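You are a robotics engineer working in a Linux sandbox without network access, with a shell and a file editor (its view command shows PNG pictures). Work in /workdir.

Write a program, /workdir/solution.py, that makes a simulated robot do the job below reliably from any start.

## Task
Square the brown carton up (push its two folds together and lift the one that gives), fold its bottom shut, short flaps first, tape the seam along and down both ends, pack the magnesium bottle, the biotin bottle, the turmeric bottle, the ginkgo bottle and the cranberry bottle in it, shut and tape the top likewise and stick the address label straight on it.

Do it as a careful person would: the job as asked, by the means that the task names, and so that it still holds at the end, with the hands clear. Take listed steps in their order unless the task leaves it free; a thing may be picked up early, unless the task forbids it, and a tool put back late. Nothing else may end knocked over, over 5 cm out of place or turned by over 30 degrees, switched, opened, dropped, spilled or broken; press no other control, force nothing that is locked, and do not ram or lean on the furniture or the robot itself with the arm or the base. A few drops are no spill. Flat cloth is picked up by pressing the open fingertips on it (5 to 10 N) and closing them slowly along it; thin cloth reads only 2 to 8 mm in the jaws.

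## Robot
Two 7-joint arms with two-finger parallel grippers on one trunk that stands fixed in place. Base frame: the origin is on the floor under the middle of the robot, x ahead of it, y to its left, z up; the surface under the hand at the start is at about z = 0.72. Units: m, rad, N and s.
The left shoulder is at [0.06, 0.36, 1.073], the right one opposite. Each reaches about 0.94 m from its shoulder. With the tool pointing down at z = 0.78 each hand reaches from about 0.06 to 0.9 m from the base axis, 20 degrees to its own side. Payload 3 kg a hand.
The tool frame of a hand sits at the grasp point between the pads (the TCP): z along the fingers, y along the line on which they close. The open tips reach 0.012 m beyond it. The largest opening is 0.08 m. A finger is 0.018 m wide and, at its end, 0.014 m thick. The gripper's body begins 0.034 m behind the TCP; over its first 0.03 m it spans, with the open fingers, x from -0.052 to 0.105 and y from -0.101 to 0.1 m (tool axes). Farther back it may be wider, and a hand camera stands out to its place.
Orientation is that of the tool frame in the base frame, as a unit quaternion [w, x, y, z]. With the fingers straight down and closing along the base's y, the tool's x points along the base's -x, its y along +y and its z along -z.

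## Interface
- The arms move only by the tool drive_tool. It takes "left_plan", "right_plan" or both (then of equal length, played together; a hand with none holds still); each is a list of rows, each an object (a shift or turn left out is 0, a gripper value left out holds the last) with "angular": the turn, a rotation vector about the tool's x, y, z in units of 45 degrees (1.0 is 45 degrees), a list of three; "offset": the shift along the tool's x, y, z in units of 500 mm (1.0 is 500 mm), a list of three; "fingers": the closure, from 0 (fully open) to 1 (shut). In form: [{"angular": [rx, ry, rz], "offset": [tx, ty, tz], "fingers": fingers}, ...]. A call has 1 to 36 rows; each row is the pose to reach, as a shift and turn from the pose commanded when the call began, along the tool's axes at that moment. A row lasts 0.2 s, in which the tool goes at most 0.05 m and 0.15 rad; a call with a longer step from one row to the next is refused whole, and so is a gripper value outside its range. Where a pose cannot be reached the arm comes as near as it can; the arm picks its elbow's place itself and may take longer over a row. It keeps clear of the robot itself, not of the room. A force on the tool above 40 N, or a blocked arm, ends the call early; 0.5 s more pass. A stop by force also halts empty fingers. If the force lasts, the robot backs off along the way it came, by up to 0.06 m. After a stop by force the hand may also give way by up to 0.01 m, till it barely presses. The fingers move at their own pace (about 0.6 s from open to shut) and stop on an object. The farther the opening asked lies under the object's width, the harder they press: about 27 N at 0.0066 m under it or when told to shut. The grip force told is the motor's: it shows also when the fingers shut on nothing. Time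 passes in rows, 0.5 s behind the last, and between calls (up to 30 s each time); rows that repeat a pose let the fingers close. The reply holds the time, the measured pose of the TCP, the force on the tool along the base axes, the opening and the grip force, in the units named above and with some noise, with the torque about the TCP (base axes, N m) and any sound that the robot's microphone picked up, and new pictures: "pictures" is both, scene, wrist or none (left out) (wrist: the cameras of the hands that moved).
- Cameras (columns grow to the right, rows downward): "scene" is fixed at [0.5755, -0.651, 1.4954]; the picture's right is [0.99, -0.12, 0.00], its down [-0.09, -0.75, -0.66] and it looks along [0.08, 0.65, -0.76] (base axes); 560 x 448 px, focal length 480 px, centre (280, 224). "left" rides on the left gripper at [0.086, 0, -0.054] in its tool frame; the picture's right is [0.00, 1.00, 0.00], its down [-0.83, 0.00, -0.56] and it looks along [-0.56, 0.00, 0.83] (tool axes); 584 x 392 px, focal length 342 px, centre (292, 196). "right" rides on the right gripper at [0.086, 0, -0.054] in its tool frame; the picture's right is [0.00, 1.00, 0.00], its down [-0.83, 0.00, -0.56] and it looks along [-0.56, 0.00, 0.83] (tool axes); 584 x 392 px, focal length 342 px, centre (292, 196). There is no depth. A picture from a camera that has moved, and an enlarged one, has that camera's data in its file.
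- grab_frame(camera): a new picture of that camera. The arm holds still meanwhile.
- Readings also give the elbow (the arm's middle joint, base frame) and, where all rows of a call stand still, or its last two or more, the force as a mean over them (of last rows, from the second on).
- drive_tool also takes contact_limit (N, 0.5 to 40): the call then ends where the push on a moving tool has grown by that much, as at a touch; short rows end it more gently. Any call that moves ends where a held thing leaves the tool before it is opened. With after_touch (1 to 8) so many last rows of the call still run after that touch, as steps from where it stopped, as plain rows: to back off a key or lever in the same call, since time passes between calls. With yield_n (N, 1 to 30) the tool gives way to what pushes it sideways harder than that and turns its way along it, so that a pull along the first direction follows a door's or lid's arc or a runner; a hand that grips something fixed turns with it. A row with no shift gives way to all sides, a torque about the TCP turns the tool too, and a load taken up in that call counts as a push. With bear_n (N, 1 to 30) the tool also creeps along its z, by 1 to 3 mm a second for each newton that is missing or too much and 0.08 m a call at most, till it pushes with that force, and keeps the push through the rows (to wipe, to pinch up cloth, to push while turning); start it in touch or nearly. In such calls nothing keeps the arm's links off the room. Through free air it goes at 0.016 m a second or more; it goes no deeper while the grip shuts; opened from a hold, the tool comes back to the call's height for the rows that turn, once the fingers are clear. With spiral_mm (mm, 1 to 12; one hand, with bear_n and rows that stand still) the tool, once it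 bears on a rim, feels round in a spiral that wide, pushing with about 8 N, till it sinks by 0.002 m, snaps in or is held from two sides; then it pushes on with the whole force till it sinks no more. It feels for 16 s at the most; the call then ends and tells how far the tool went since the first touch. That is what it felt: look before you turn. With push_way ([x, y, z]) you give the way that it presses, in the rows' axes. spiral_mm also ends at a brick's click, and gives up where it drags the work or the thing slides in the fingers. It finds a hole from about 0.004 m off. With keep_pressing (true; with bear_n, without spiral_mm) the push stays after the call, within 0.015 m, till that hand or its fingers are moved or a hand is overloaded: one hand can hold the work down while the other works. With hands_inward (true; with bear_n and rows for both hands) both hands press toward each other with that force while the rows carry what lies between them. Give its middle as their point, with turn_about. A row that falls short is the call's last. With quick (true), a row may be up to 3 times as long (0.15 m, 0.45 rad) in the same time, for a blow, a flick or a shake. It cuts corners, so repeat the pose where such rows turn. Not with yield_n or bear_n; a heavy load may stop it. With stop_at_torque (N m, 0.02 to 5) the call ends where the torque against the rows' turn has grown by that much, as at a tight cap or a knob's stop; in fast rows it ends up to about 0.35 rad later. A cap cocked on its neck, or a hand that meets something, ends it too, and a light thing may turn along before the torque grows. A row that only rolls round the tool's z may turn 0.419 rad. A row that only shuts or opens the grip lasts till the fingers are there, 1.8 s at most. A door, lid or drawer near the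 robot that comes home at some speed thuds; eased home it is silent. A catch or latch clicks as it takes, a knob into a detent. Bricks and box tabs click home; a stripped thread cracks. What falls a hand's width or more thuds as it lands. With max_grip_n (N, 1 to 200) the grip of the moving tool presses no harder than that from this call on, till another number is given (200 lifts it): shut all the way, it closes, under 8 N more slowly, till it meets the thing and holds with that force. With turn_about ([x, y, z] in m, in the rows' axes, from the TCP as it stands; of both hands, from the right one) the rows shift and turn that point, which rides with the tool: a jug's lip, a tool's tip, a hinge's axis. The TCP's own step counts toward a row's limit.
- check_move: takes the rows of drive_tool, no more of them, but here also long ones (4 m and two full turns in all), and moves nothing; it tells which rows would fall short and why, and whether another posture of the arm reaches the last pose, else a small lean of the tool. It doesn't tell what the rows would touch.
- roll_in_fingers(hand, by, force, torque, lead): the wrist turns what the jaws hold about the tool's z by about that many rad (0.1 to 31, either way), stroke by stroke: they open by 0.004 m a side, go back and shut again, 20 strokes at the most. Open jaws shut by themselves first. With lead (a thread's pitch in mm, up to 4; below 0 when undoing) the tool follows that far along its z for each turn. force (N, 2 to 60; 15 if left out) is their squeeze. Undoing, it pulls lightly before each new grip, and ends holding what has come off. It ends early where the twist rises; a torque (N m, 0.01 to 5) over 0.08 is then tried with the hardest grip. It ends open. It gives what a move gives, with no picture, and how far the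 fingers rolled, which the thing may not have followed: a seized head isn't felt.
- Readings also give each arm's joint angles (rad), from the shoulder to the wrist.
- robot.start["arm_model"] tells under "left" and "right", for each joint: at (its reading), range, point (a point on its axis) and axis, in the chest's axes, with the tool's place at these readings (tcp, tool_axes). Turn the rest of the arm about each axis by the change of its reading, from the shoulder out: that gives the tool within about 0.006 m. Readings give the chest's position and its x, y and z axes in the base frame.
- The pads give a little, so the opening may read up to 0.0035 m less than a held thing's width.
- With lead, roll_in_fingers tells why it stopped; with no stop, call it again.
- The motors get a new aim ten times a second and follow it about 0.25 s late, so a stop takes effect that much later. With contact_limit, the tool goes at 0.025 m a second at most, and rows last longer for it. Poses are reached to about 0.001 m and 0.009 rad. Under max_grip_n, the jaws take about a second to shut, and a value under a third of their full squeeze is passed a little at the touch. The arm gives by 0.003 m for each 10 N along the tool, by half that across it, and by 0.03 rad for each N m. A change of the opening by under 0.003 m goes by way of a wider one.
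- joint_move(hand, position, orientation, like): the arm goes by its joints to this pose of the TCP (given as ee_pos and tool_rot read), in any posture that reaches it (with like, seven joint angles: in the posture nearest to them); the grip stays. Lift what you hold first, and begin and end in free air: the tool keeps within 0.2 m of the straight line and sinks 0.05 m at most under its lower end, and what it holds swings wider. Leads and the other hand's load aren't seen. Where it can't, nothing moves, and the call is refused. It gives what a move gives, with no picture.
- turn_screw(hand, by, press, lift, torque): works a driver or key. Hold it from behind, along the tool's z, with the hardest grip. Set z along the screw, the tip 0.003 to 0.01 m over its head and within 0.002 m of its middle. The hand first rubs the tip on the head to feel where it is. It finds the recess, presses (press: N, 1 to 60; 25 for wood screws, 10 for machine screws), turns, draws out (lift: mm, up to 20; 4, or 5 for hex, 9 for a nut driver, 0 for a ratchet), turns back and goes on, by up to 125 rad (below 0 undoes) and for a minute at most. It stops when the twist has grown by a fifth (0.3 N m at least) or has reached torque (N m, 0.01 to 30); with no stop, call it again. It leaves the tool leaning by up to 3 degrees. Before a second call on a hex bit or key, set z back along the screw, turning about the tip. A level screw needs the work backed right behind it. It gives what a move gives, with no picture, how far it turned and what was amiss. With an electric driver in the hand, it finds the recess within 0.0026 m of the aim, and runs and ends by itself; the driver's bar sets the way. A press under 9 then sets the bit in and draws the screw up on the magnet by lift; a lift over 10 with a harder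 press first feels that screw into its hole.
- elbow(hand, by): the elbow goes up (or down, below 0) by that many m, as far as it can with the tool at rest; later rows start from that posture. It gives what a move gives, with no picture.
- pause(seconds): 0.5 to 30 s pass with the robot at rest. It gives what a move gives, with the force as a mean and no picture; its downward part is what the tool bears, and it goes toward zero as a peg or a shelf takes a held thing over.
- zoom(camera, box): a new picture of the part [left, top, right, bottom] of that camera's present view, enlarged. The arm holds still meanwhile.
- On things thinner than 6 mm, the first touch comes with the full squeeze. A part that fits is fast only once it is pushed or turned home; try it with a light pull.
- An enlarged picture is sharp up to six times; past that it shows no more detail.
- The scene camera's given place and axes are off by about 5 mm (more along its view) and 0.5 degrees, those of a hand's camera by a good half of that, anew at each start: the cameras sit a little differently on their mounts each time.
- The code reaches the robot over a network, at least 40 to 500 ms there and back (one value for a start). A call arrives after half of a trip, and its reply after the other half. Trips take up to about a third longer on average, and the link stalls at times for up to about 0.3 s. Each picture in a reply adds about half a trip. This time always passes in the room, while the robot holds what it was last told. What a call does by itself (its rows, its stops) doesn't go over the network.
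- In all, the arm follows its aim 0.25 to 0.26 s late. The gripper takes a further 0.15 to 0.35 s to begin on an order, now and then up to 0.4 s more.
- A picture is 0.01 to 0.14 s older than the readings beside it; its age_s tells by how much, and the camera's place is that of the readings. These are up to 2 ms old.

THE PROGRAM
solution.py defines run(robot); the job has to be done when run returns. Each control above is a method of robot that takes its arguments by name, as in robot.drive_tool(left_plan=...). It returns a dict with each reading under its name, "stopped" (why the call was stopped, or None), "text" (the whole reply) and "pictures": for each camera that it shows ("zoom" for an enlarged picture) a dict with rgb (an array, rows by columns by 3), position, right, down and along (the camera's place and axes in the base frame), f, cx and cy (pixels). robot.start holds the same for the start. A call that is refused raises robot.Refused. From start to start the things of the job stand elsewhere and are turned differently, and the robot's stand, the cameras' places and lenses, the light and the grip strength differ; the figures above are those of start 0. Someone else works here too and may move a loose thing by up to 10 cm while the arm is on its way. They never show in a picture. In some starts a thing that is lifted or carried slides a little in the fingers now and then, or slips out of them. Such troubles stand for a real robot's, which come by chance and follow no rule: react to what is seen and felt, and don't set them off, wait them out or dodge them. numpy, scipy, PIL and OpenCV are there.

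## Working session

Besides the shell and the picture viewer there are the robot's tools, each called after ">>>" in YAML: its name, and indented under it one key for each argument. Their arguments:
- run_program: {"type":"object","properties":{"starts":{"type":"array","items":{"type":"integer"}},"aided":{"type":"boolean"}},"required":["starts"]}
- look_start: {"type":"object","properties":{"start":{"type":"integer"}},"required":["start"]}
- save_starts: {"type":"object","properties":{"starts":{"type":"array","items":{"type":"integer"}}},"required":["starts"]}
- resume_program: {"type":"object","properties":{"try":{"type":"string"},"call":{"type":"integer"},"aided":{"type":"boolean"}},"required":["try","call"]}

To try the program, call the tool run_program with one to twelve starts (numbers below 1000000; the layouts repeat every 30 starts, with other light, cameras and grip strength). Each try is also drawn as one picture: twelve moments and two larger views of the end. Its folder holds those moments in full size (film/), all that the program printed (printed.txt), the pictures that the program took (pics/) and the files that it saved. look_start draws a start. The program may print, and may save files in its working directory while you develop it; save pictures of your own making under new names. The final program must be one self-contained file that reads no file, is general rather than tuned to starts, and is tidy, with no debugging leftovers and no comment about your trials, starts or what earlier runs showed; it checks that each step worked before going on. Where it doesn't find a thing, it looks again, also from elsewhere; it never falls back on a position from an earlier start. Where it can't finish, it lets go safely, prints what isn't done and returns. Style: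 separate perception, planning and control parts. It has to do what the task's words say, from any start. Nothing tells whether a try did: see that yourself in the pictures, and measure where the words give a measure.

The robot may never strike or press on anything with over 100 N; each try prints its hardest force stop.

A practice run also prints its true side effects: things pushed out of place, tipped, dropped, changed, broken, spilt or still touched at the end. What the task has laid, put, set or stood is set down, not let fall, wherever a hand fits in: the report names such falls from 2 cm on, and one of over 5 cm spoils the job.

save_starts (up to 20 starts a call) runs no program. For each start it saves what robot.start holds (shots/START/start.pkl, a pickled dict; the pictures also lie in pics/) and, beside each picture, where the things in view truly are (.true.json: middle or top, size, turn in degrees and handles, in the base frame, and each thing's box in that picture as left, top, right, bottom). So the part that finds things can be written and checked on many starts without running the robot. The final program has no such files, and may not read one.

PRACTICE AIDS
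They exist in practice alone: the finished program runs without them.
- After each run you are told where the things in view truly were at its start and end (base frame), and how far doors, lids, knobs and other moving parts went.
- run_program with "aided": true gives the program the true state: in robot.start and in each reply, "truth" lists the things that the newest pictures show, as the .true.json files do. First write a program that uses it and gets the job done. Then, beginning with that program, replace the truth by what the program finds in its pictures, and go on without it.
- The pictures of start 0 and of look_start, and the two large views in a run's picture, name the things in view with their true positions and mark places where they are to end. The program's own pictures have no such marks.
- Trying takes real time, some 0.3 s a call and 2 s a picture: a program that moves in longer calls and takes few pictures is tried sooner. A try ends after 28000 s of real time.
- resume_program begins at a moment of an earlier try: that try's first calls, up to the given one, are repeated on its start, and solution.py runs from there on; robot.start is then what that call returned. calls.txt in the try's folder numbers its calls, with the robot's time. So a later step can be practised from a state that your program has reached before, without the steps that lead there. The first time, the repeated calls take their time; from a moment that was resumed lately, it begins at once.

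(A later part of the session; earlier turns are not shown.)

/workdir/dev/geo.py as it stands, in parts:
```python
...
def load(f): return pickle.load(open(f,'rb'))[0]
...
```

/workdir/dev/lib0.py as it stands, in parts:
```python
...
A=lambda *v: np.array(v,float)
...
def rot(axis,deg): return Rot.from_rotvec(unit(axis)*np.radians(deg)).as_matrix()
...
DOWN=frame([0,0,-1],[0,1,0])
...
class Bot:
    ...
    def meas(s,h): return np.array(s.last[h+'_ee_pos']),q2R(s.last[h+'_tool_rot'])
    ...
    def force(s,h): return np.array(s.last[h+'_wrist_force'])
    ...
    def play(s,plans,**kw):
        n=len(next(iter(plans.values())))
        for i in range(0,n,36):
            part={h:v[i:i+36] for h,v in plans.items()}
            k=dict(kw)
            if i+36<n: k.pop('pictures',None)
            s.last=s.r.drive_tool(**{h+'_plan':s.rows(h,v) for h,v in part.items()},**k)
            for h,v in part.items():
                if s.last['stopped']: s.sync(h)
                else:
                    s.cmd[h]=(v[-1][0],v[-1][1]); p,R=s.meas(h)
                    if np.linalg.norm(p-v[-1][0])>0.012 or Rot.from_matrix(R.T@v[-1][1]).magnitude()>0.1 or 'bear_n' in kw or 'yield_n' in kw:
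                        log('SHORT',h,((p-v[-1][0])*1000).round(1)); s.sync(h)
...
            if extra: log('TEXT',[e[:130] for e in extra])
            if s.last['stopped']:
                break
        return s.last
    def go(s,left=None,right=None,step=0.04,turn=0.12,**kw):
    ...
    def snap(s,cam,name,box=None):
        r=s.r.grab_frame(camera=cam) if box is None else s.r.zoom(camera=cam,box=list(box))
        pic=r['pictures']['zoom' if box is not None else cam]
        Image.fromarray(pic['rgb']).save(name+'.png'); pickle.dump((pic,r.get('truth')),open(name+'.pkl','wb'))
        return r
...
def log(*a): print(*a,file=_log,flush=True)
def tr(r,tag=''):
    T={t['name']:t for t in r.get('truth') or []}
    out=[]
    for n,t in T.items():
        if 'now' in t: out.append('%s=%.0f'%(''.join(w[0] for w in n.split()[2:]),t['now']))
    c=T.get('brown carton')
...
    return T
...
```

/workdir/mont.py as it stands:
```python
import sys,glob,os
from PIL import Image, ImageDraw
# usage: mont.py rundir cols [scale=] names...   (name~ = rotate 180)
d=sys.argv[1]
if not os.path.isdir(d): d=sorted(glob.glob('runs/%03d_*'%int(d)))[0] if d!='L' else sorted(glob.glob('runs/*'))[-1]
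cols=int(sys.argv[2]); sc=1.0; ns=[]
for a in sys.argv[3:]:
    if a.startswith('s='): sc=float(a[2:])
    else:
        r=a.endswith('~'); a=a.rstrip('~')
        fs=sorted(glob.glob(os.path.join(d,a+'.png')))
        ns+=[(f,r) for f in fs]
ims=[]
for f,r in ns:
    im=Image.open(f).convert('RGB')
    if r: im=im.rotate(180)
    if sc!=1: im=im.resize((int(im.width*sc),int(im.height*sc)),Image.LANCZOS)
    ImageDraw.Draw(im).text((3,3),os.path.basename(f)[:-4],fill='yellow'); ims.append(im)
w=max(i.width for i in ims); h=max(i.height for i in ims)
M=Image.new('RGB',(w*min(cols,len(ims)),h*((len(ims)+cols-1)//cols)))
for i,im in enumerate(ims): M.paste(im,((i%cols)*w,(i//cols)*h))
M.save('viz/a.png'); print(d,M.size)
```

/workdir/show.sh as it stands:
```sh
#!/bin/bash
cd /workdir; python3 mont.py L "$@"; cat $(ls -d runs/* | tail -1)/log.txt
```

>>> resume_program:
  try: "runs/008_start18"
  call: 5
  aided: true

```text
start 18: the program ran to its end; ended at 92 s after 78 calls; force stops 16, the hardest at 56 N; side effects: order carton back is still touched; picture: runs/016_start18/film.png
truly, at the start (base frame, m): brown carton middle [0.735, -0.06, 0.722], turned -90.0 degrees; magnesium bottle middle [0.625, 0.125, 0.764], turned -80.0 degrees; brown carton inside top [0.685, -0.06, 0.798], turned -90.0 degrees; biotin bottle middle [0.655, 0.21, 0.758], turned -105.0 degrees; turmeric bottle middle [0.715, 0.125, 0.763], turned -65.0 degrees; ginkgo bottle middle [0.755, 0.21, 0.761], turned -90.0 degrees; cranberry bottle middle [0.805, 0.125, 0.762], turned -98.0 degrees; address label middle [0.93, 0.165, 0.795], turned -90.0 degrees; brown carton back bottom flap middle [0.641, -0.21, 0.731], turned to 0.0 degrees (shut 90.0, open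 0.0); brown carton front bottom flap middle [0.641, -0.06, 0.722], turned to 0.0 degrees (shut 90.0, open 0.0); brown carton left bottom flap middle [0.645, -0.03, 0.728], turned to 0.0 degrees (shut 90.0, open 0.0); brown carton back wall middle [0.735, -0.21, 0.731], turned to 178.0 degrees (shut 90.0, open 0.0); brown carton right wall middle [0.735, -0.24, 0.724], turned to 2.0 degrees (shut 90.0, open 0.0); brown carton left wall middle [0.735, -0.03, 0.728], turned to 2.0 degrees (shut 90.0, open 0.0); display hook middle [0.721, 0.363, 0.755], turned -90.0 degrees; stand post middle [0.815, 0.375, 0.809], turned -90.0 degrees
truly, at the end (base frame, m): brown carton middle [0.642, -0.13, 0.725], turned -89.0 degrees; brown carton inside top [0.593, -0.133, 0.802], turned -89.0 degrees; turmeric bottle middle [0.715, 0.125, 0.763], turned -65.0 degrees; ginkgo bottle middle [0.755, 0.21, 0.761], turned -90.0 degrees; cranberry bottle middle [0.805, 0.125, 0.762], turned -98.0 degrees; address label middle [0.93, 0.165, 0.795], turned -90.0 degrees; brown carton back wall middle [0.644, -0.28, 0.729], turned to 178.0 degrees (shut 90.0, open 0.0); brown carton left wall middle [0.642, -0.1, 0.733], turned to 2.0 degrees (shut 90.0, open 0.0); brown carton back bottom flap middle [0.55, -0.281, 0.729], turned to 0.0 degrees (shut 90.0, open 0.0); brown carton back top flap middle [0.738, -0.279, 0.729], turned to -0.0 degrees (shut 90.0, open 0.0); brown carton left bottom flap middle [0.552, -0.101, 0.733], turned to 0.0 degrees (shut 90.0, open 0.0); brown carton left top flap middle [0.732, -0.099, 0.733], turned to 0.0 degrees (shut 90.0, open 0.0); brown carton front bottom flap middle [0.548, -0.131, 0.726], turned to 0.1 degrees (shut 90.0, open 0.0);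 red tape gun middle [0.781, -0.434, 0.749], turned 11.0 degrees; brown carton front top flap middle [0.736, -0.129, 0.725], turned to 0.0 degrees (shut 90.0, open 0.0); label feeder middle [0.956, 0.165, 0.757], turned -90.0 degrees
truly, parts that move: brown carton back bottom flap turns from 90 (shut) to 0 (open) degrees: 0 at the start, 0 to 0 on the way, 0 at the end; brown carton front bottom flap turns from 90 (shut) to 0 (open) degrees: 0 at the start, 0 to 0.1 on the way, 0.1 at the end; brown carton left bottom flap turns from 90 (shut) to 0 (open) degrees: 0 at the start, 0 to 0 on the way, 0 at the end; brown carton back wall turns from 90 (shut) to 0 (open) degrees: 178 at the start, 176.5 to 178 on the way, 178 at the end; brown carton right wall turns from 90 (shut) to 0 (open) degrees: 2 at the start, 2 to 3.5 on the way, 2 at the end; brown carton left wall turns from 90 (shut) to 0 (open) degrees: 2 at the start, 2 to 3.5 on the way, 2 at the end; brown carton back top flap turns from 90 (shut) to 0 (open) degrees: 0 at the start, 0 to 0.2 on the way, -0 at the end; brown carton front top flap turns from 90 (shut) to 0 (open) degrees: 0 at the start, 0 to 0.1 on the way, 0 at the end
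```

```bash
cd /workdir; ./show.sh 3 's*'
```

```text
runs/016_start18 (584, 392)
trial 5 5 0.004 0.009 0
SHORT left [ 2.2 13.  -0.2]
TEXT ['stopped in row 1 (left hand): the force on the tool passed its limit at 41 N (the readings are from after the stop); the commanded']
SHORT left [ 3.5 14.4 -0.2]
SHORT right [  0.4 -15.8   1. ]
TEXT ['stopped in row 1 (right hand): the force on the tool passed its limit at 44 N (the readings are from after the stop); the commande']
TEXT ['stopped in row 1 (right hand): the force on the tool passed its limit at 41 N (the readings are from after the stop); the commande']
TEXT ['stopped in row 1 (left hand): the force on the tool passed its limit at 43 N (the readings are from after the stop); the commanded']
TEXT ['stopped in row 1 (left hand): the force on the tool passed its limit at 50 N (the readings are from after the stop); the commanded']
TEXT ['stopped in row 1 (left hand): the force on the tool passed its limit at 51 N (the readings are from after the stop); the commanded']
   379.3/3/0.3,0.3 378.9/8/0.2,0.3 378.7/10/0.2,0.5 378.5/15/0.2,0.6 378.4/20/0.2,1.0 378.5/23/0.1,1.6 378.4/26/0.1,1.2 378.8/2/0.4,1.1 377.5/33/0.1,1.1 378.7/4/0.1,1.1 378.2/4/0.3,1.3 377.8/4/0.8,1.6 377.5/5/0.9,1.7 377.3/5/1.2,1.8
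 bbf=0 btf=0 bw=178 fbf=0 ftf=0 lbf=0 ltf=0 lw=2 rw=2 None
 bbf=0 btf=0 bw=178 fbf=0 ftf=0 lbf=0 ltf=0 lw=2 rw=2 None
trial 5 5 0.004 0.007 0
SHORT left [ 2.2 12.9 -0.7]
SHORT right [  0.9 -13.4   0.1]
TEXT ['stopped in row 1 (left hand): the force on the tool passed its limit at 45 N (the readings are from after the stop); the commanded']
SHORT left [ 4.2 16.3 -0.6]
SHORT right [  0.3 -17.5   0.5]
   379.3/3/-0.4,-0.8 379.1/7/-0.4,-0.6 379.1/11/-0.4,-0.4 379.0/13/-0.4,-0.3 378.9/16/-0.3,-0.5 378.5/20/-0.2,-0.4 378.4/24/-0.2,-0.4 378.1/27/-0.1,-0.3 378.8/3/0.2,0.0 377.6/35/0.0,0.1
 bbf=0 btf=0 bw=178 fbf=0 ftf=0 lbf=0 ltf=0 lw=2 rw=2 None
 bbf=0 btf=0 bw=178 fbf=0 ftf=0 lbf=0 ltf=0 lw=2 rw=2 None
SHORT left [ -2.9 -13.3  -0.7]
SHORT right [-0.3 13.5 -1.5]
trial 5 5 0.004 0.011 0
SHORT left [ 2.7 11.9  0.1]
TEXT ['stopped in row 1 (left hand): the force on the tool passed its limit at 48 N (the readings are from after the stop); the commanded']
SHORT left [ 3.9 14.7  0.5]
SHORT right [  0.1 -16.5   1.4]
TEXT ['stopped in row 1 (right hand): the force on the tool passed its limit at 54 N (the readings are from after the stop); the commande']
TEXT ['stopped in row 1 (left hand): the force on the tool passed its limit at 40 N (the readings are from after the stop); the commanded']
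TEXT ['stopped in row 1 (right hand): the force on the tool passed its limit at 47 N (the readings are from after the stop); the commande']
TEXT ['stopped in row 1 (right hand): the force on the tool passed its limit at 50 N (the readings are from after the stop); the commande']
TEXT ['stopped in row 1 (left hand): the force on the tool passed its limit at 49 N (the readings are from after the stop); the commanded']
TEXT ['stopped in row 1 (left hand): the force on the tool passed its limit at 56 N (the readings are from after the stop); the commanded']
TEXT ['stopped in row 1 (right hand): the force on the tool passed its limit at 42 N (the readings are from after the stop); the commande']
TEXT ['stopped in row 1 (left hand): the force on the tool passed its limit at 43 N (the readings are from after the stop); the commanded']
   378.7/21/-0.5,-0.7 378.6/24/-0.4,-1.2 378.4/28/-0.3,-1.2 378.3/32/-0.3,-0.3 379.2/4/0.0,-0.3 378.2/31/0.1,-0.1 378.6/3/0.0,-0.1 378.2/2/0.4,0.1 378.3/4/0.6,0.7 378.0/5/0.7,1.1 377.9/5/0.9,1.4 377.5/6/1.0,1.6 377.5/6/1.2,1.7 373.0/-0/0.0,1.0
 bbf=0 btf=0 bw=178 fbf=0 ftf=0 lbf=0 ltf=0 lw=2 rw=2 None
 bbf=0 btf=0 bw=178 fbf=0 ftf=0 lbf=0 ltf=0 lw=2 rw=2 None
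trial 5 5 0.004 0.009 0.01
   377.5/0/-0.7,-0.3 374.8/0/-0.8,2.7 370.4/0/-0.4,6.1 366.9/0/-0.6,9.4 362.2/-0/-0.3,9.4 357.3/-0/-0.6,10.2 354.0/0/-0.6,9.9 350.2/1/-0.3,9.8 346.5/0/-0.1,8.9 342.1/-0/-0.3,9.0 337.9/1/-1.3,8.7 333.4/0/-1.3,9.9 330.5/1/-1.9,9.3 325.7/0/-1.6,9.5
 bbf=0 btf=0 bw=178 fbf=0 ftf=0 lbf=0 ltf=0 lw=2 rw=2 None
 bbf=0 btf=-0 bw=178 fbf=0 lbf=0 ltf=0 lw=2 rw=2 ([0.642, -0.13, 0.725], -89.0, 2)
```

```bash
cd /workdir; python3 - <<'E'
s=open('/workdir/dev/lib0.py').read()
s=s.replace("if np.linalg.norm(p-v[-1][0])>0.012 or Rot.from_matrix(R.T@v[-1][1]).magnitude()>0.1 or 'bear_n'","if (h+' hand out of reach') in s.last['text'] or 'bear_n'")
open('/workdir/dev/lib0.py','w').write(s)
E
cat > dev/e1.py <<'E'
def run(robot):
    b=Bot(robot)
    x=0.637
    def tcp(edge,R): return edge-R@A(0.009,0,0.012)
    def settle(tg):
        for k in range(2):
            e={h:(tg[h]-b.meas(h)[0])*0.7 for h in tg}
            b.go(**{h:(b.cmd[h][0]+e[h],) for h in tg})
    yl,yr=0.006,-0.356
    first=True
    for tl,tr_,hl,hr,lift in [(7,10,0.0055,0.007,0.02),(7,10,0.005,0.008,0.02),(7,10,0.0035,0.009,0.02),(7,10,0.0035,0.009,0.02)]:
        RR=rot(X,tr_)@rot(Z,-90)@DOWN
        RL=rot(X,-tl)@rot(Z,90)@DOWN
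        pl=tcp(A(x,yl+0.003,0.72+hl),RL); pr=tcp(A(x,yr-0.005,0.72+hr),RR)
        if first:
            b.go(left=(pl+0.15*Z,RL,0.0),right=(pr+0.15*Z,RR,0.0)); b.go(left=(pl+0.02*Z,RL,0.0),right=(pr+0.02*Z,RR,0.0)); first=False
        b.go(left=(pl,RL),right=(pr,RR),step=0.005); settle({'left':pl,'right':pr})
        cl,cr=b.cmd['left'][0],b.cmd['right'][0]
        log('trial',tl,tr_,hl,hr,lift); out=[]; d0=None
        for k in np.arange(5,26,1.5):
            b.go(left=(cl-Y*0.001*k,),right=(cr+Y*0.001*k+Z*lift*np.clip((k-8)/3,0,1),))
            d=b.meas('left')[0][1]-b.meas('right')[0][1]; F=(b.force('left')[1]-b.force('right')[1])/2
            out.append('%.1f/%.0f/%.1f,%.1f'%(d*1000,F,1000*(b.meas('left')[0][2]-pl[2]),1000*(b.meas('right')[0][2]-pr[2])))
            if d0 is None and F>5: d0=d
            if d0 and d<d0-0.005 or F>27 or b.last['stopped']: break
        log('  ',' '.join(out))
        tr(b.snap('left','s'))
        b.go(left=[(cl-Y*0.008,),(cl,)],right=[(cr+Y*0.008,),(cr,)],step=0.005)
        tr(b.snap('left','s'))
E
cat dev/lib0.py dev/e1.py > solution.py
```

```text
(no output)
```

>>> resume_program:
  try: "runs/008_start18"
  call: 5
  aided: true

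```text
start 18: the program ran to its end; ended at 88 s after 73 calls; force stops 0; side effects: none; picture: runs/017_start18/film.png
truly, at the start (base frame, m): brown carton middle [0.735, -0.06, 0.722], turned -90.0 degrees; magnesium bottle middle [0.625, 0.125, 0.764], turned -80.0 degrees; brown carton inside top [0.685, -0.06, 0.798], turned -90.0 degrees; biotin bottle middle [0.655, 0.21, 0.758], turned -105.0 degrees; turmeric bottle middle [0.715, 0.125, 0.763], turned -65.0 degrees; ginkgo bottle middle [0.755, 0.21, 0.761], turned -90.0 degrees; cranberry bottle middle [0.805, 0.125, 0.762], turned -98.0 degrees; address label middle [0.93, 0.165, 0.795], turned -90.0 degrees; brown carton back bottom flap middle [0.641, -0.21, 0.731], turned to 0.0 degrees (shut 90.0, open 0.0); brown carton front bottom flap middle [0.641, -0.06, 0.722], turned to 0.0 degrees (shut 90.0, open 0.0); brown carton left bottom flap middle [0.645, -0.03, 0.728], turned to 0.0 degrees (shut 90.0, open 0.0); brown carton back wall middle [0.735, -0.21, 0.731], turned to 178.0 degrees (shut 90.0, open 0.0); brown carton right wall middle [0.735, -0.24, 0.724], turned to 2.0 degrees (shut 90.0, open 0.0); brown carton left wall middle [0.735, -0.03, 0.728], turned to 2.0 degrees (shut 90.0, open 0.0); display hook middle [0.721, 0.363, 0.755], turned -90.0 degrees; stand post middle [0.815, 0.375, 0.809], turned -90.0 degrees
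truly, at the end (base frame, m): brown carton inside top [0.587, -0.1, 0.798], turned -91.0 degrees; turmeric bottle middle [0.715, 0.125, 0.763], turned -65.0 degrees; ginkgo bottle middle [0.755, 0.21, 0.761], turned -90.0 degrees; cranberry bottle middle [0.805, 0.125, 0.762], turned -98.0 degrees; address label middle [0.93, 0.165, 0.795], turned -90.0 degrees; brown carton left wall middle [0.637, -0.071, 0.728], turned to 2.0 degrees (shut 90.0, open 0.0); brown carton back wall middle [0.634, -0.251, 0.731], turned to 178.0 degrees (shut 90.0, open 0.0); brown carton left bottom flap middle [0.547, -0.069, 0.728], turned to 0.0 degrees (shut 90.0, open 0.0); brown carton left top flap middle [0.727, -0.073, 0.728], turned to 0.0 degrees (shut 90.0, open 0.0); brown carton back top flap middle [0.728, -0.253, 0.731], turned to 0.0 degrees (shut 90.0, open 0.0); brown carton front bottom flap middle [0.543, -0.1, 0.722], turned to 0.1 degrees (shut 90.0, open 0.0); brown carton front top flap middle [0.731, -0.103, 0.722], turned to 0.0 degrees (shut 90.0, open 0.0); brown carton back bottom flap middle [0.54, -0.249, 0.731], turned to 0.0 degrees (shut 90.0, open 0.0); red tape gun middle [0.779, -0.428, 0.749], turned 10.0 degrees; label feeder middle [0.956, 0.165, 0.757], turned -90.0 degrees; display hook middle [0.721, 0.363, 0.755], turned -90.0 degrees
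truly, parts that move: brown carton back bottom flap turns from 90 (shut) to 0 (open) degrees: 0 at the start, 0 to 0 on the way, 0 at the end; brown carton front bottom flap turns from 90 (shut) to 0 (open) degrees: 0 at the start, 0 to 0.1 on the way, 0.1 at the end; brown carton left bottom flap turns from 90 (shut) to 0 (open) degrees: 0 at the start, 0 to 0 on the way, 0 at the end; brown carton back wall turns from 90 (shut) to 0 (open) degrees: 178 at the start, 169.3 to 178 on the way, 178 at the end; brown carton right wall turns from 90 (shut) to 0 (open) degrees: 2 at the start, 2 to 10.7 on the way, 2 at the end; brown carton left wall turns from 90 (shut) to 0 (open) degrees: 2 at the start, 2 to 10.7 on the way, 2 at the end; brown carton back top flap turns from 90 (shut) to 0 (open) degrees: 0 at the start, 0 to 0 on the way, 0 at the end; brown carton front top flap turns from 90 (shut) to 0 (open) degrees: 0 at the start, 0 to 0 on the way, 0 at the end
```

```bash
cd /workdir; ./show.sh 3 's*'
```

```text
runs/017_start18 (584, 392)
trial 7 10 0.0055 0.007 0.02
   381.2/2/-0.4,0.0 380.8/3/-0.7,0.2 380.4/7/-0.6,0.1 380.1/9/-0.4,10.2 379.4/12/-0.5,21.3 379.2/14/-0.7,22.0 379.4/16/-0.7,21.9 379.1/19/-0.8,21.5 378.9/22/-0.8,22.2 378.8/24/-1.0,21.7 377.9/28/-1.2,22.4
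 bbf=0 btf=0 bw=170 fbf=0 ftf=0 lbf=0 ltf=0 lw=10 rw=10 None
 bbf=0 btf=0 bw=178 fbf=0 ftf=0 lbf=0 ltf=0 lw=2 rw=2 None
trial 7 10 0.005 0.008 0.02
   381.6/-0/-0.1,0.5 381.0/3/-0.2,0.5 380.4/5/-0.4,0.6 380.1/8/-0.4,10.1 379.4/10/-0.5,21.3 379.5/12/-0.7,21.3 379.2/16/-0.7,21.4 377.9/17/-0.9,22.6 377.7/19/-1.0,22.5 377.7/22/-1.0,22.7 377.4/25/-1.1,23.2 377.4/29/-1.2,23.1
 bbf=0 btf=0 bw=169 fbf=0 ftf=0 lbf=0 ltf=0 lw=11 rw=11 None
 bbf=0 btf=0 bw=178 fbf=0 ftf=0 lbf=0 ltf=0 lw=2 rw=2 None
trial 7 10 0.0035 0.009 0.02
   382.2/-0/-0.1,-0.3 380.7/3/0.2,0.0 380.3/5/0.2,0.0 379.7/8/0.3,9.3 378.9/10/0.3,20.4 379.1/12/0.3,20.5 377.9/13/0.4,20.6 377.7/17/0.5,20.6 377.4/19/0.4,21.7 377.2/22/0.5,21.8 377.3/26/0.3,22.4 377.2/28/0.3,22.4
 bbf=0 btf=0 bw=169 fbf=0 ftf=0 lbf=0 ltf=0 lw=11 rw=11 None
 bbf=0 btf=0 bw=178 fbf=0 ftf=0 lbf=0 ltf=0 lw=2 rw=2 None
trial 7 10 0.0035 0.009 0.02
   381.2/0/-0.7,-0.2 380.6/2/-0.8,-0.1 380.5/6/-0.9,0.1 380.1/9/-0.9,9.6 379.2/10/-0.9,19.9 378.2/12/-1.2,19.9 377.8/13/-1.2,20.5 377.5/16/-0.8,21.6 377.3/20/-0.8,22.3 377.2/22/-0.7,22.5 377.2/25/-0.7,22.1 376.9/28/-0.7,22.8
 bbf=0 btf=0 bw=169 fbf=0 ftf=0 lbf=0 ltf=0 lw=11 rw=11 None
 bbf=0 btf=0 bw=178 fbf=0 ftf=0 lbf=0 ltf=0 lw=2 rw=2 None
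```

```bash
cd /workdir; ls; ls runs; cat dev/lib0.py; cat dev/e1.py; cat dev/kin.py; cat dev/geo.py; cat mont.py show.sh
```

```text
dev
mont.py
pics
runs
shots
show.sh
solution.py
start0
tools_montage.py
viz
002_start1
004_start15
005_start18
006_start18
007_start15
008_start18
009_start18
010_start18
011_start18
012_start18
013_start18
014_start18
015_start18
016_start18
017_start18
import numpy as np, time, os, pickle
from scipy.spatial.transform import Rotation as Rot
from PIL import Image
A=lambda *v: np.array(v,float)
def unit(v):
    v=np.asarray(v,float); return v/np.linalg.norm(v)
def frame(z,y):
    z=unit(z); y=np.asarray(y,float); y=unit(y-z*(y@z)); return np.column_stack([np.cross(y,z),y,z])
def framex(z,x):
    z=unit(z); x=np.asarray(x,float); x=unit(x-z*(x@z)); return np.column_stack([x,np.cross(z,x),z])
def rot(axis,deg): return Rot.from_rotvec(unit(axis)*np.radians(deg)).as_matrix()
def q2R(q): return Rot.from_quat([q[1],q[2],q[3],q[0]]).as_matrix()
def R2q(R):
    q=Rot.from_matrix(R).as_quat(); return [float(q[3]),float(q[0]),float(q[1]),float(q[2])]
DOWN=frame([0,0,-1],[0,1,0])
X,Y,Z=np.eye(3)
class Bot:
    def __init__(s,robot):
        s.r=robot; s.last=robot.start; s.cmd={}; s.n=0
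        for h in ('left','right'): s.sync(h)
    def meas(s,h): return np.array(s.last[h+'_ee_pos']),q2R(s.last[h+'_tool_rot'])
    def sync(s,h): s.cmd[h]=s.meas(h)
    def force(s,h): return np.array(s.last[h+'_wrist_force'])
    def gap(s,h): return s.last[h+'_finger_gap']
    def rows(s,h,poses):
        p0,R0=s.cmd[h]; out=[]
        for p,R,g in poses:
            r={'offset':(R0.T@(p-p0)/0.5).tolist(),'angular':(Rot.from_matrix(R0.T@R).as_rotvec()/(np.pi/4)).tolist()}
            if g is not None: r['fingers']=float(np.clip(1-g/0.08,0,1))
            out.append(r)
        return out
    def play(s,plans,**kw):
        n=len(next(iter(plans.values())))
        for i in range(0,n,36):
            part={h:v[i:i+36] for h,v in plans.items()}
            k=dict(kw)
            if i+36<n: k.pop('pictures',None)
            s.last=s.r.drive_tool(**{h+'_plan':s.rows(h,v) for h,v in part.items()},**k)
            for h,v in part.items():
                if s.last['stopped']: s.sync(h)
                else:
                    s.cmd[h]=(v[-1][0],v[-1][1]); p,R=s.meas(h)
                    if (h+' hand out of reach') in s.last['text'] or 'bear_n' in kw or 'yield_n' in kw:
                        log('SHORT',h,((p-v[-1][0])*1000).round(1)); s.sync(h)
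            extra=[l for l in s.last['text'].split('\n') if not l.startswith(('left_','right_','time_s','chest','stops so far','left joints','right joints','pictures'))]
            if extra: log('TEXT',[e[:130] for e in extra])
            if s.last['stopped']:
                break
        return s.last
    def go(s,left=None,right=None,step=0.04,turn=0.12,**kw):
        ways={h:w for h,w in (('left',left),('right',right)) if w is not None}
        ways={h:(w if isinstance(w,list) else [w]) for h,w in ways.items()}
        m=len(next(iter(ways.values())))
        cur={h:s.cmd[h] for h in ways}; plans={h:[] for h in ways}
        for k in range(m):
            tg={}; n=1
            for h in ways:
                w=tuple(ways[h][k])+(None,None)
                p=cur[h][0] if w[0] is None else np.array(w[0],float); R=cur[h][1] if w[1] is None else w[1]
                rv=Rot.from_matrix(cur[h][1].T@R).as_rotvec()
                n=max(n,int(np.ceil(np.linalg.norm(p-cur[h][0])/step-1e-6)),int(np.ceil(np.linalg.norm(rv)/turn-1e-6)))
                tg[h]=(p,R,rv,w[2])
            for h,(p,R,rv,g) in tg.items():
                for i in range(1,n+1):
                    plans[h].append((cur[h][0]+(p-cur[h][0])*i/n,cur[h][1]@Rot.from_rotvec(rv*i/n).as_matrix(),g))
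                cur[h]=(p,R)
        return s.play(plans,**kw)
    def grip(s,h,g,**kw):
        p,R=s.cmd[h]; return s.play({h:[(p,R,g)]},**kw)
    def jmove(s,h,p,R,like=None):
        kw={} if like is None else {'like':list(map(float,like))}
        s.last=s.r.joint_move(hand=h,position=list(map(float,p)),orientation=R2q(R),**kw); s.sync(h); return s.last
    def snap(s,cam,name,box=None):
        r=s.r.grab_frame(camera=cam) if box is None else s.r.zoom(camera=cam,box=list(box))
        pic=r['pictures']['zoom' if box is not None else cam]
        Image.fromarray(pic['rgb']).save(name+'.png'); pickle.dump((pic,r.get('truth')),open(name+'.pkl','wb'))
        return r
    def rep(s,tag='',hs=('left','right')):
        for h in hs:
            p,R=s.meas(h); c=s.cmd[h]
            log(tag,h,'t=%.1f'%s.last['time_s'],p.round(4),'err',((p-c[0])*1000).round(1),round(np.degrees(Rot.from_matrix(R.T@c[1]).magnitude()),1),'F',s.force(h),'gap',s.gap(h),'q',np.round(s.last[h+'_joint angles'],2))
_log=open('log.txt','w')
def log(*a): print(*a,file=_log,flush=True)
def tr(r,tag=''):
    T={t['name']:t for t in r.get('truth') or []}
    out=[]
    for n,t in T.items():
        if 'now' in t: out.append('%s=%.0f'%(''.join(w[0] for w in n.split()[2:]),t['now']))
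    c=T.get('brown carton')
    log(tag,' '.join(sorted(out)),c and (c['centre'],c['yaw'],c['tilt']))
    return T
def camframe(look,up):
    C=frame(look,np.cross(-np.asarray(up,float),look))
    Ct=frame([-0.5626,0,0.8268],[0,1,0])
    return C@Ct.T
def campose(at,target,up=(0,0,-1)):
    R=camframe(unit(np.asarray(target)-at),up); return at-R@A(0.086,0,-0.054),R
def ft(b,h,tag='',sec=1):
    b.last=b.r.pause(seconds=sec); log(tag,h,'F',b.force(h),'T',b.last[h+'_ft_torque'],'gap',b.gap(h),b.last[h+'_grasp_force'])
def run(robot):
    b=Bot(robot)
    x=0.637
    def tcp(edge,R): return edge-R@A(0.009,0,0.012)
    def settle(tg):
        for k in range(2):
            e={h:(tg[h]-b.meas(h)[0])*0.7 for h in tg}
            b.go(**{h:(b.cmd[h][0]+e[h],) for h in tg})
    yl,yr=0.006,-0.356
    first=True
    for tl,tr_,hl,hr,lift in [(7,10,0.0055,0.007,0.02),(7,10,0.005,0.008,0.02),(7,10,0.0035,0.009,0.02),(7,10,0.0035,0.009,0.02)]:
        RR=rot(X,tr_)@rot(Z,-90)@DOWN
        RL=rot(X,-tl)@rot(Z,90)@DOWN
        pl=tcp(A(x,yl+0.003,0.72+hl),RL); pr=tcp(A(x,yr-0.005,0.72+hr),RR)
        if first:
            b.go(left=(pl+0.15*Z,RL,0.0),right=(pr+0.15*Z,RR,0.0)); b.go(left=(pl+0.02*Z,RL,0.0),right=(pr+0.02*Z,RR,0.0)); first=False
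        b.go(left=(pl,RL),right=(pr,RR),step=0.005); settle({'left':pl,'right':pr})
        cl,cr=b.cmd['left'][0],b.cmd['right'][0]
        log('trial',tl,tr_,hl,hr,lift); out=[]; d0=None
        for k in np.arange(5,26,1.5):
            b.go(left=(cl-Y*0.001*k,),right=(cr+Y*0.001*k+Z*lift*np.clip((k-8)/3,0,1),))
            d=b.meas('left')[0][1]-b.meas('right')[0][1]; F=(b.force('left')[1]-b.force('right')[1])/2
            out.append('%.1f/%.0f/%.1f,%.1f'%(d*1000,F,1000*(b.meas('left')[0][2]-pl[2]),1000*(b.meas('right')[0][2]-pr[2])))
            if d0 is None and F>5: d0=d
            if d0 and d<d0-0.005 or F>27 or b.last['stopped']: break
        log('  ',' '.join(out))
        tr(b.snap('left','s'))
        b.go(left=[(cl-Y*0.008,),(cl,)],right=[(cr+Y*0.008,),(cr,)],step=0.005)
        tr(b.snap('left','s'))
class Arm:
    def __init__(s,model,chest):
        s.at=np.array(model['at']); s.lim=np.array(model['range']); s.pt=np.array(model['point'])+chest
        s.ax=np.array([unit(a) for a in model['axis']]); s.tcp=np.array(model['tcp'])+chest
        s.R0=Rot.from_matrix(np.array(model['tool_axes']).T).as_matrix()
    def fk(s,q):
        R=np.eye(3); t=np.zeros(3); P=[]; W=[]
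        Rs=Rot.from_rotvec(s.ax*(np.asarray(q)-s.at)[:,None]).as_matrix()
        for i in range(7):
            P.append(R@s.pt[i]+t); W.append(R@s.ax[i])
            t=R@(s.pt[i]-Rs[i]@s.pt[i])+t; R=R@Rs[i]
        return R@s.tcp+t,R@s.R0,np.array(P),np.array(W)
    def ik(s,p,R,q0,n=80,margin=0.05,centre=0.0):
        q=np.array(q0,float); lo=s.lim[:,0]+margin; hi=s.lim[:,1]-margin
        for k in range(n):
            pp,RR,P,W=s.fk(q)
            e=np.r_[p-pp,0.3*Rot.from_matrix(R@RR.T).as_rotvec()]
            if np.linalg.norm(e)<2e-4 and (centre==0 or k>n//2): break
            J=np.vstack([np.cross(W,pp-P).T,0.3*W.T])
            Ji=J.T@np.linalg.inv(J@J.T+1e-4*np.eye(6))
            dq=Ji@e
            if centre:
                u=(q-(lo+hi)/2)/((hi-lo)/2)
                dq-=centre*(np.eye(7)-Ji@J)@(u**3)
            dq*=min(1,0.3/np.abs(dq).max())
            q=np.clip(q+dq,lo,hi)
        return q,np.linalg.norm(e)
import numpy as np, pickle, cv2
from PIL import Image
def load(f): return pickle.load(open(f,'rb'))[0]
def back(pic,u,v,z):
    d=pic['along']+pic['right']*(u-pic['cx'])/pic['f']+pic['down']*(v-pic['cy'])/pic['f']
    return pic['position']+d*(z-pic['position'][2])/d[2]
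def proj(pic,P):
    d=np.asarray(P)-pic['position']; w=d@pic['along']
    return np.stack([pic['cx']+pic['f']*(d@pic['right'])/w,pic['cy']+pic['f']*(d@pic['down'])/w],-1)
def rect(pic,o,ex,ey,w,h,res):
    U,V=np.meshgrid(np.arange(int(w/res))*res,np.arange(int(h/res))*res)
    P=np.asarray(o)+U[...,None]*np.asarray(ex)+V[...,None]*np.asarray(ey)
    uv=proj(pic,P).astype(np.float32)-0.5
    return cv2.remap(pic['rgb'],uv[...,0],uv[...,1],cv2.INTER_CUBIC)
def grid(im,o0,o1,res,step=0.01,gain=1.5):
    im=np.clip(im*gain,0,255).astype(np.uint8).copy()
    for k in range(int(np.ceil(o0/step)),int((o0+im.shape[1]*res)/step)+1):
        u=int(round((k*step-o0)/res)); ov=im.copy(); cv2.line(ov,(u,0),(u,im.shape[0]),(0,255,255),1); im=cv2.addWeighted(ov,0.5 if k%5==0 else 0.15,im,0.5 if k%5==0 else 0.85,0)
        if k%5==0: cv2.putText(im,'%d'%round(k*step*1000),(u+2,12),0,0.4,(255,255,0))
    for k in range(int(np.ceil(o1/step)),int((o1+im.shape[0]*res)/step)+1):
        u=int(round((k*step-o1)/res)); ov=im.copy(); cv2.line(ov,(0,u),(im.shape[1],u),(0,255,255),1); im=cv2.addWeighted(ov,0.5 if k%5==0 else 0.15,im,0.5 if k%5==0 else 0.85,0)
        if k%5==0: cv2.putText(im,'%d'%round(k*step*1000),(2,u-2),0,0.4,(255,255,0))
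    return im
import sys,glob,os
from PIL import Image, ImageDraw
# usage: mont.py rundir cols [scale=] names...   (name~ = rotate 180)
d=sys.argv[1]
if not os.path.isdir(d): d=sorted(glob.glob('runs/%03d_*'%int(d)))[0] if d!='L' else sorted(glob.glob('runs/*'))[-1]
cols=int(sys.argv[2]); sc=1.0; ns=[]
for a in sys.argv[3:]:
    if a.startswith('s='): sc=float(a[2:])
    else:
        r=a.endswith('~'); a=a.rstrip('~')
        fs=sorted(glob.glob(os.path.join(d,a+'.png')))
        ns+=[(f,r) for f in fs]
ims=[]
for f,r in ns:
    im=Image.open(f).convert('RGB')
    if r: im=im.rotate(180)
    if sc!=1: im=im.resize((int(im.width*sc),int(im.height*sc)),Image.LANCZOS)
    ImageDraw.Draw(im).text((3,3),os.path.basename(f)[:-4],fill='yellow'); ims.append(im)
w=max(i.width for i in ims); h=max(i.height for i in ims)
M=Image.new('RGB',(w*min(cols,len(ims)),h*((len(ims)+cols-1)//cols)))
for i,im in enumerate(ims): M.paste(im,((i%cols)*w,(i//cols)*h))
M.save('viz/a.png'); print(d,M.size)
#!/bin/bash
cd /workdir; python3 mont.py L "$@"; cat $(ls -d runs/* | tail -1)/log.txt
```

View /workdir/start0/pics/000_scene.png

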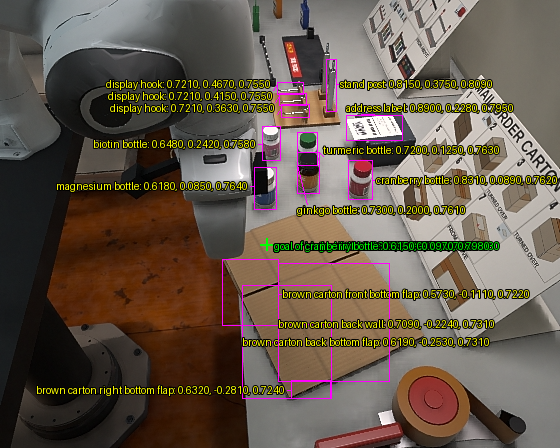

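```bash
cd /workdir; ls runs/004_start15 runs/005_start18 runs/006_start18 runs/007_start15 viz; cat shots/18/pics/000_scene.true.json | python3 -c "
import json,sys
d=json.load(sys.stdin)
for t in (d if isinstance(d,list) else d.get('things',d)): print(t)
"
```

```text
runs/004_start15:
calls.txt
film
film.png
gun0.pkl
gun0.png
gun1.pkl
gun1.png
gun2.pkl
gun2.png
label0.pkl
label0.png
pics
poster0.pkl
poster0.png
poster1.pkl
poster1.png
printed.txt
scene.pkl
scene.png
solution.py

runs/005_start18:
calls.txt
film
film.png
gun0.pkl
gun0.png
gun1.pkl
gun1.png
gun2.pkl
gun2.png
gun3.pkl
gun3.png
p.pkl
p.png
p1.pkl
p1.png
p2.pkl
p2.png
p3.pkl
p3.png
p4.pkl
p4.png
pics
printed.txt
solution.py

runs/006_start18:
calls.txt
film
film.png
h0.pkl
h0.png
h1.pkl
h1.png
h1z.pkl
h1z.png
h2.pkl
h2.png
h3.pkl
h3.png
log.txt
pics
printed.txt
solution.py

runs/007_start15:
calls.txt
film
film.png
log.txt
pics
printed.txt
s1.pkl
s1.png
solution.py

viz:
a.png
b.png
m_left_0.png
m_left_1.png
m_left_2.png
m_right_0.png
m_right_1.png
m_right_2.png
m_scene_0.png
m_scene_1.png
m_scene_2.png
{'name': 'brown carton', 'centre': [0.735, -0.06, 0.722], 'size': [0.21, 0.111, 0.004], 'yaw': -90.0, 'tilt': 0, 'foot_top_z': [0.72, 0.723]}
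{'name': 'magnesium bottle', 'centre': [0.625, 0.125, 0.764], 'size': [0.048, 0.048, 0.088], 'yaw': -80.0, 'tilt': 0, 'foot_top_z': [0.72, 0.808], 'box': [169, 179, 192, 219]}
{'name': 'brown carton inside', 'top': [0.685, -0.06, 0.798], 'size': [0.198, 0.138], 'yaw': -90.0}
{'name': 'biotin bottle', 'centre': [0.655, 0.21, 0.758], 'size': [0.042, 0.042, 0.076], 'yaw': -105.0, 'tilt': 0, 'foot_top_z': [0.72, 0.796], 'box': [168, 151, 191, 186]}
{'name': 'turmeric bottle', 'centre': [0.715, 0.125, 0.763], 'size': [0.048, 0.048, 0.086], 'yaw': -65.0, 'tilt': 0, 'foot_top_z': [0.72, 0.806], 'box': [206, 166, 232, 207]}
{'name': 'ginkgo bottle', 'centre': [0.755, 0.21, 0.761], 'size': [0.045, 0.045, 0.082], 'yaw': -90.0, 'tilt': 0, 'foot_top_z': [0.72, 0.802], 'box': [211, 134, 234, 172]}
{'name': 'cranberry bottle', 'centre': [0.805, 0.125, 0.762], 'size': [0.045, 0.045, 0.084], 'yaw': -98.0, 'tilt': 0, 'foot_top_z': [0.72, 0.804], 'box': [247, 153, 269, 193]}
{'name': 'address label', 'centre': [0.93, 0.165, 0.795], 'size': [0.076, 0.114, 0.0], 'yaw': -90.0, 'tilt': 0, 'foot_top_z': [0.794, 0.796], 'box': [273, 113, 335, 152]}
{'name': 'brown carton back bottom flap', 'centre': [0.641, -0.21, 0.731], 'handles': [[0.611, -0.244, 0.731]], 'moves': 'turns', 'axis': [0.0, -1.0, 0.0], 'pivot': [0.679, -0.21, 0.731], 'now': 0.0, 'shut_open': [90.0, 0.0], 'box': [208, 291, 290, 408]}
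{'name': 'brown carton front bottom flap', 'centre': [0.641, -0.06, 0.722], 'handles': [[0.611, -0.026, 0.722]], 'moves': 'turns', 'axis': [0.0, 1.0, 0.0], 'pivot': [0.679, -0.06, 0.722], 'now': 0.0, 'shut_open': [90.0, 0.0], 'box': [188, 255, 245, 333]}
{'name': 'brown carton left bottom flap', 'centre': [0.645, -0.03, 0.728], 'handles': [[0.615, -0.054, 0.729]], 'moves': 'turns', 'axis': [0.0, -1.0, 0.03], 'pivot': [0.683, -0.03, 0.728], 'now': 0.0, 'shut_open': [90.0, 0.0], 'box': [189, 231, 246, 303]}
{'name': 'brown carton back wall', 'centre': [0.735, -0.21, 0.731], 'moves': 'turns', 'axis': [-1.0, 0.0, 0.0], 'pivot': [0.735, -0.315, 0.729], 'now': 178.0, 'shut_open': [90.0, 0.0], 'box': [244, 268, 350, 391]}
{'name': 'brown carton right wall', 'centre': [0.735, -0.24, 0.724], 'moves': 'turns', 'axis': [-1.0, 0.0, 0.0], 'pivot': [0.735, -0.165, 0.723], 'now': 2.0, 'shut_open': [90.0, 0.0], 'box': [294, 366, 347, 391]}
{'name': 'brown carton left wall', 'centre': [0.735, -0.03, 0.728], 'moves': 'turns', 'axis': [-1.0, 0.0, 0.0], 'pivot': [0.735, -0.105, 0.729], 'now': 2.0, 'shut_open': [90.0, 0.0], 'box': [219, 213, 296, 288]}
{'name': 'display hook', 'centre': [0.721, 0.363, 0.755], 'size': [0.02, 0.07, 0.025], 'yaw': -90.0, 'tilt': 1, 'foot_top_z': [0.742, 0.768], 'box': [172, 104, 202, 120]}
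{'name': 'stand post', 'centre': [0.815, 0.375, 0.809], 'size': [0.014, 0.014, 0.158], 'yaw': -90.0, 'tilt': 0, 'foot_top_z': [0.73, 0.888], 'box': [213, 53, 226, 105]}
```

```bash
cd /workdir; python3 mont.py 5 2 p p1 p2 p3 p4 gun0
```

```text
runs/005_start18 (1168, 1176)
```

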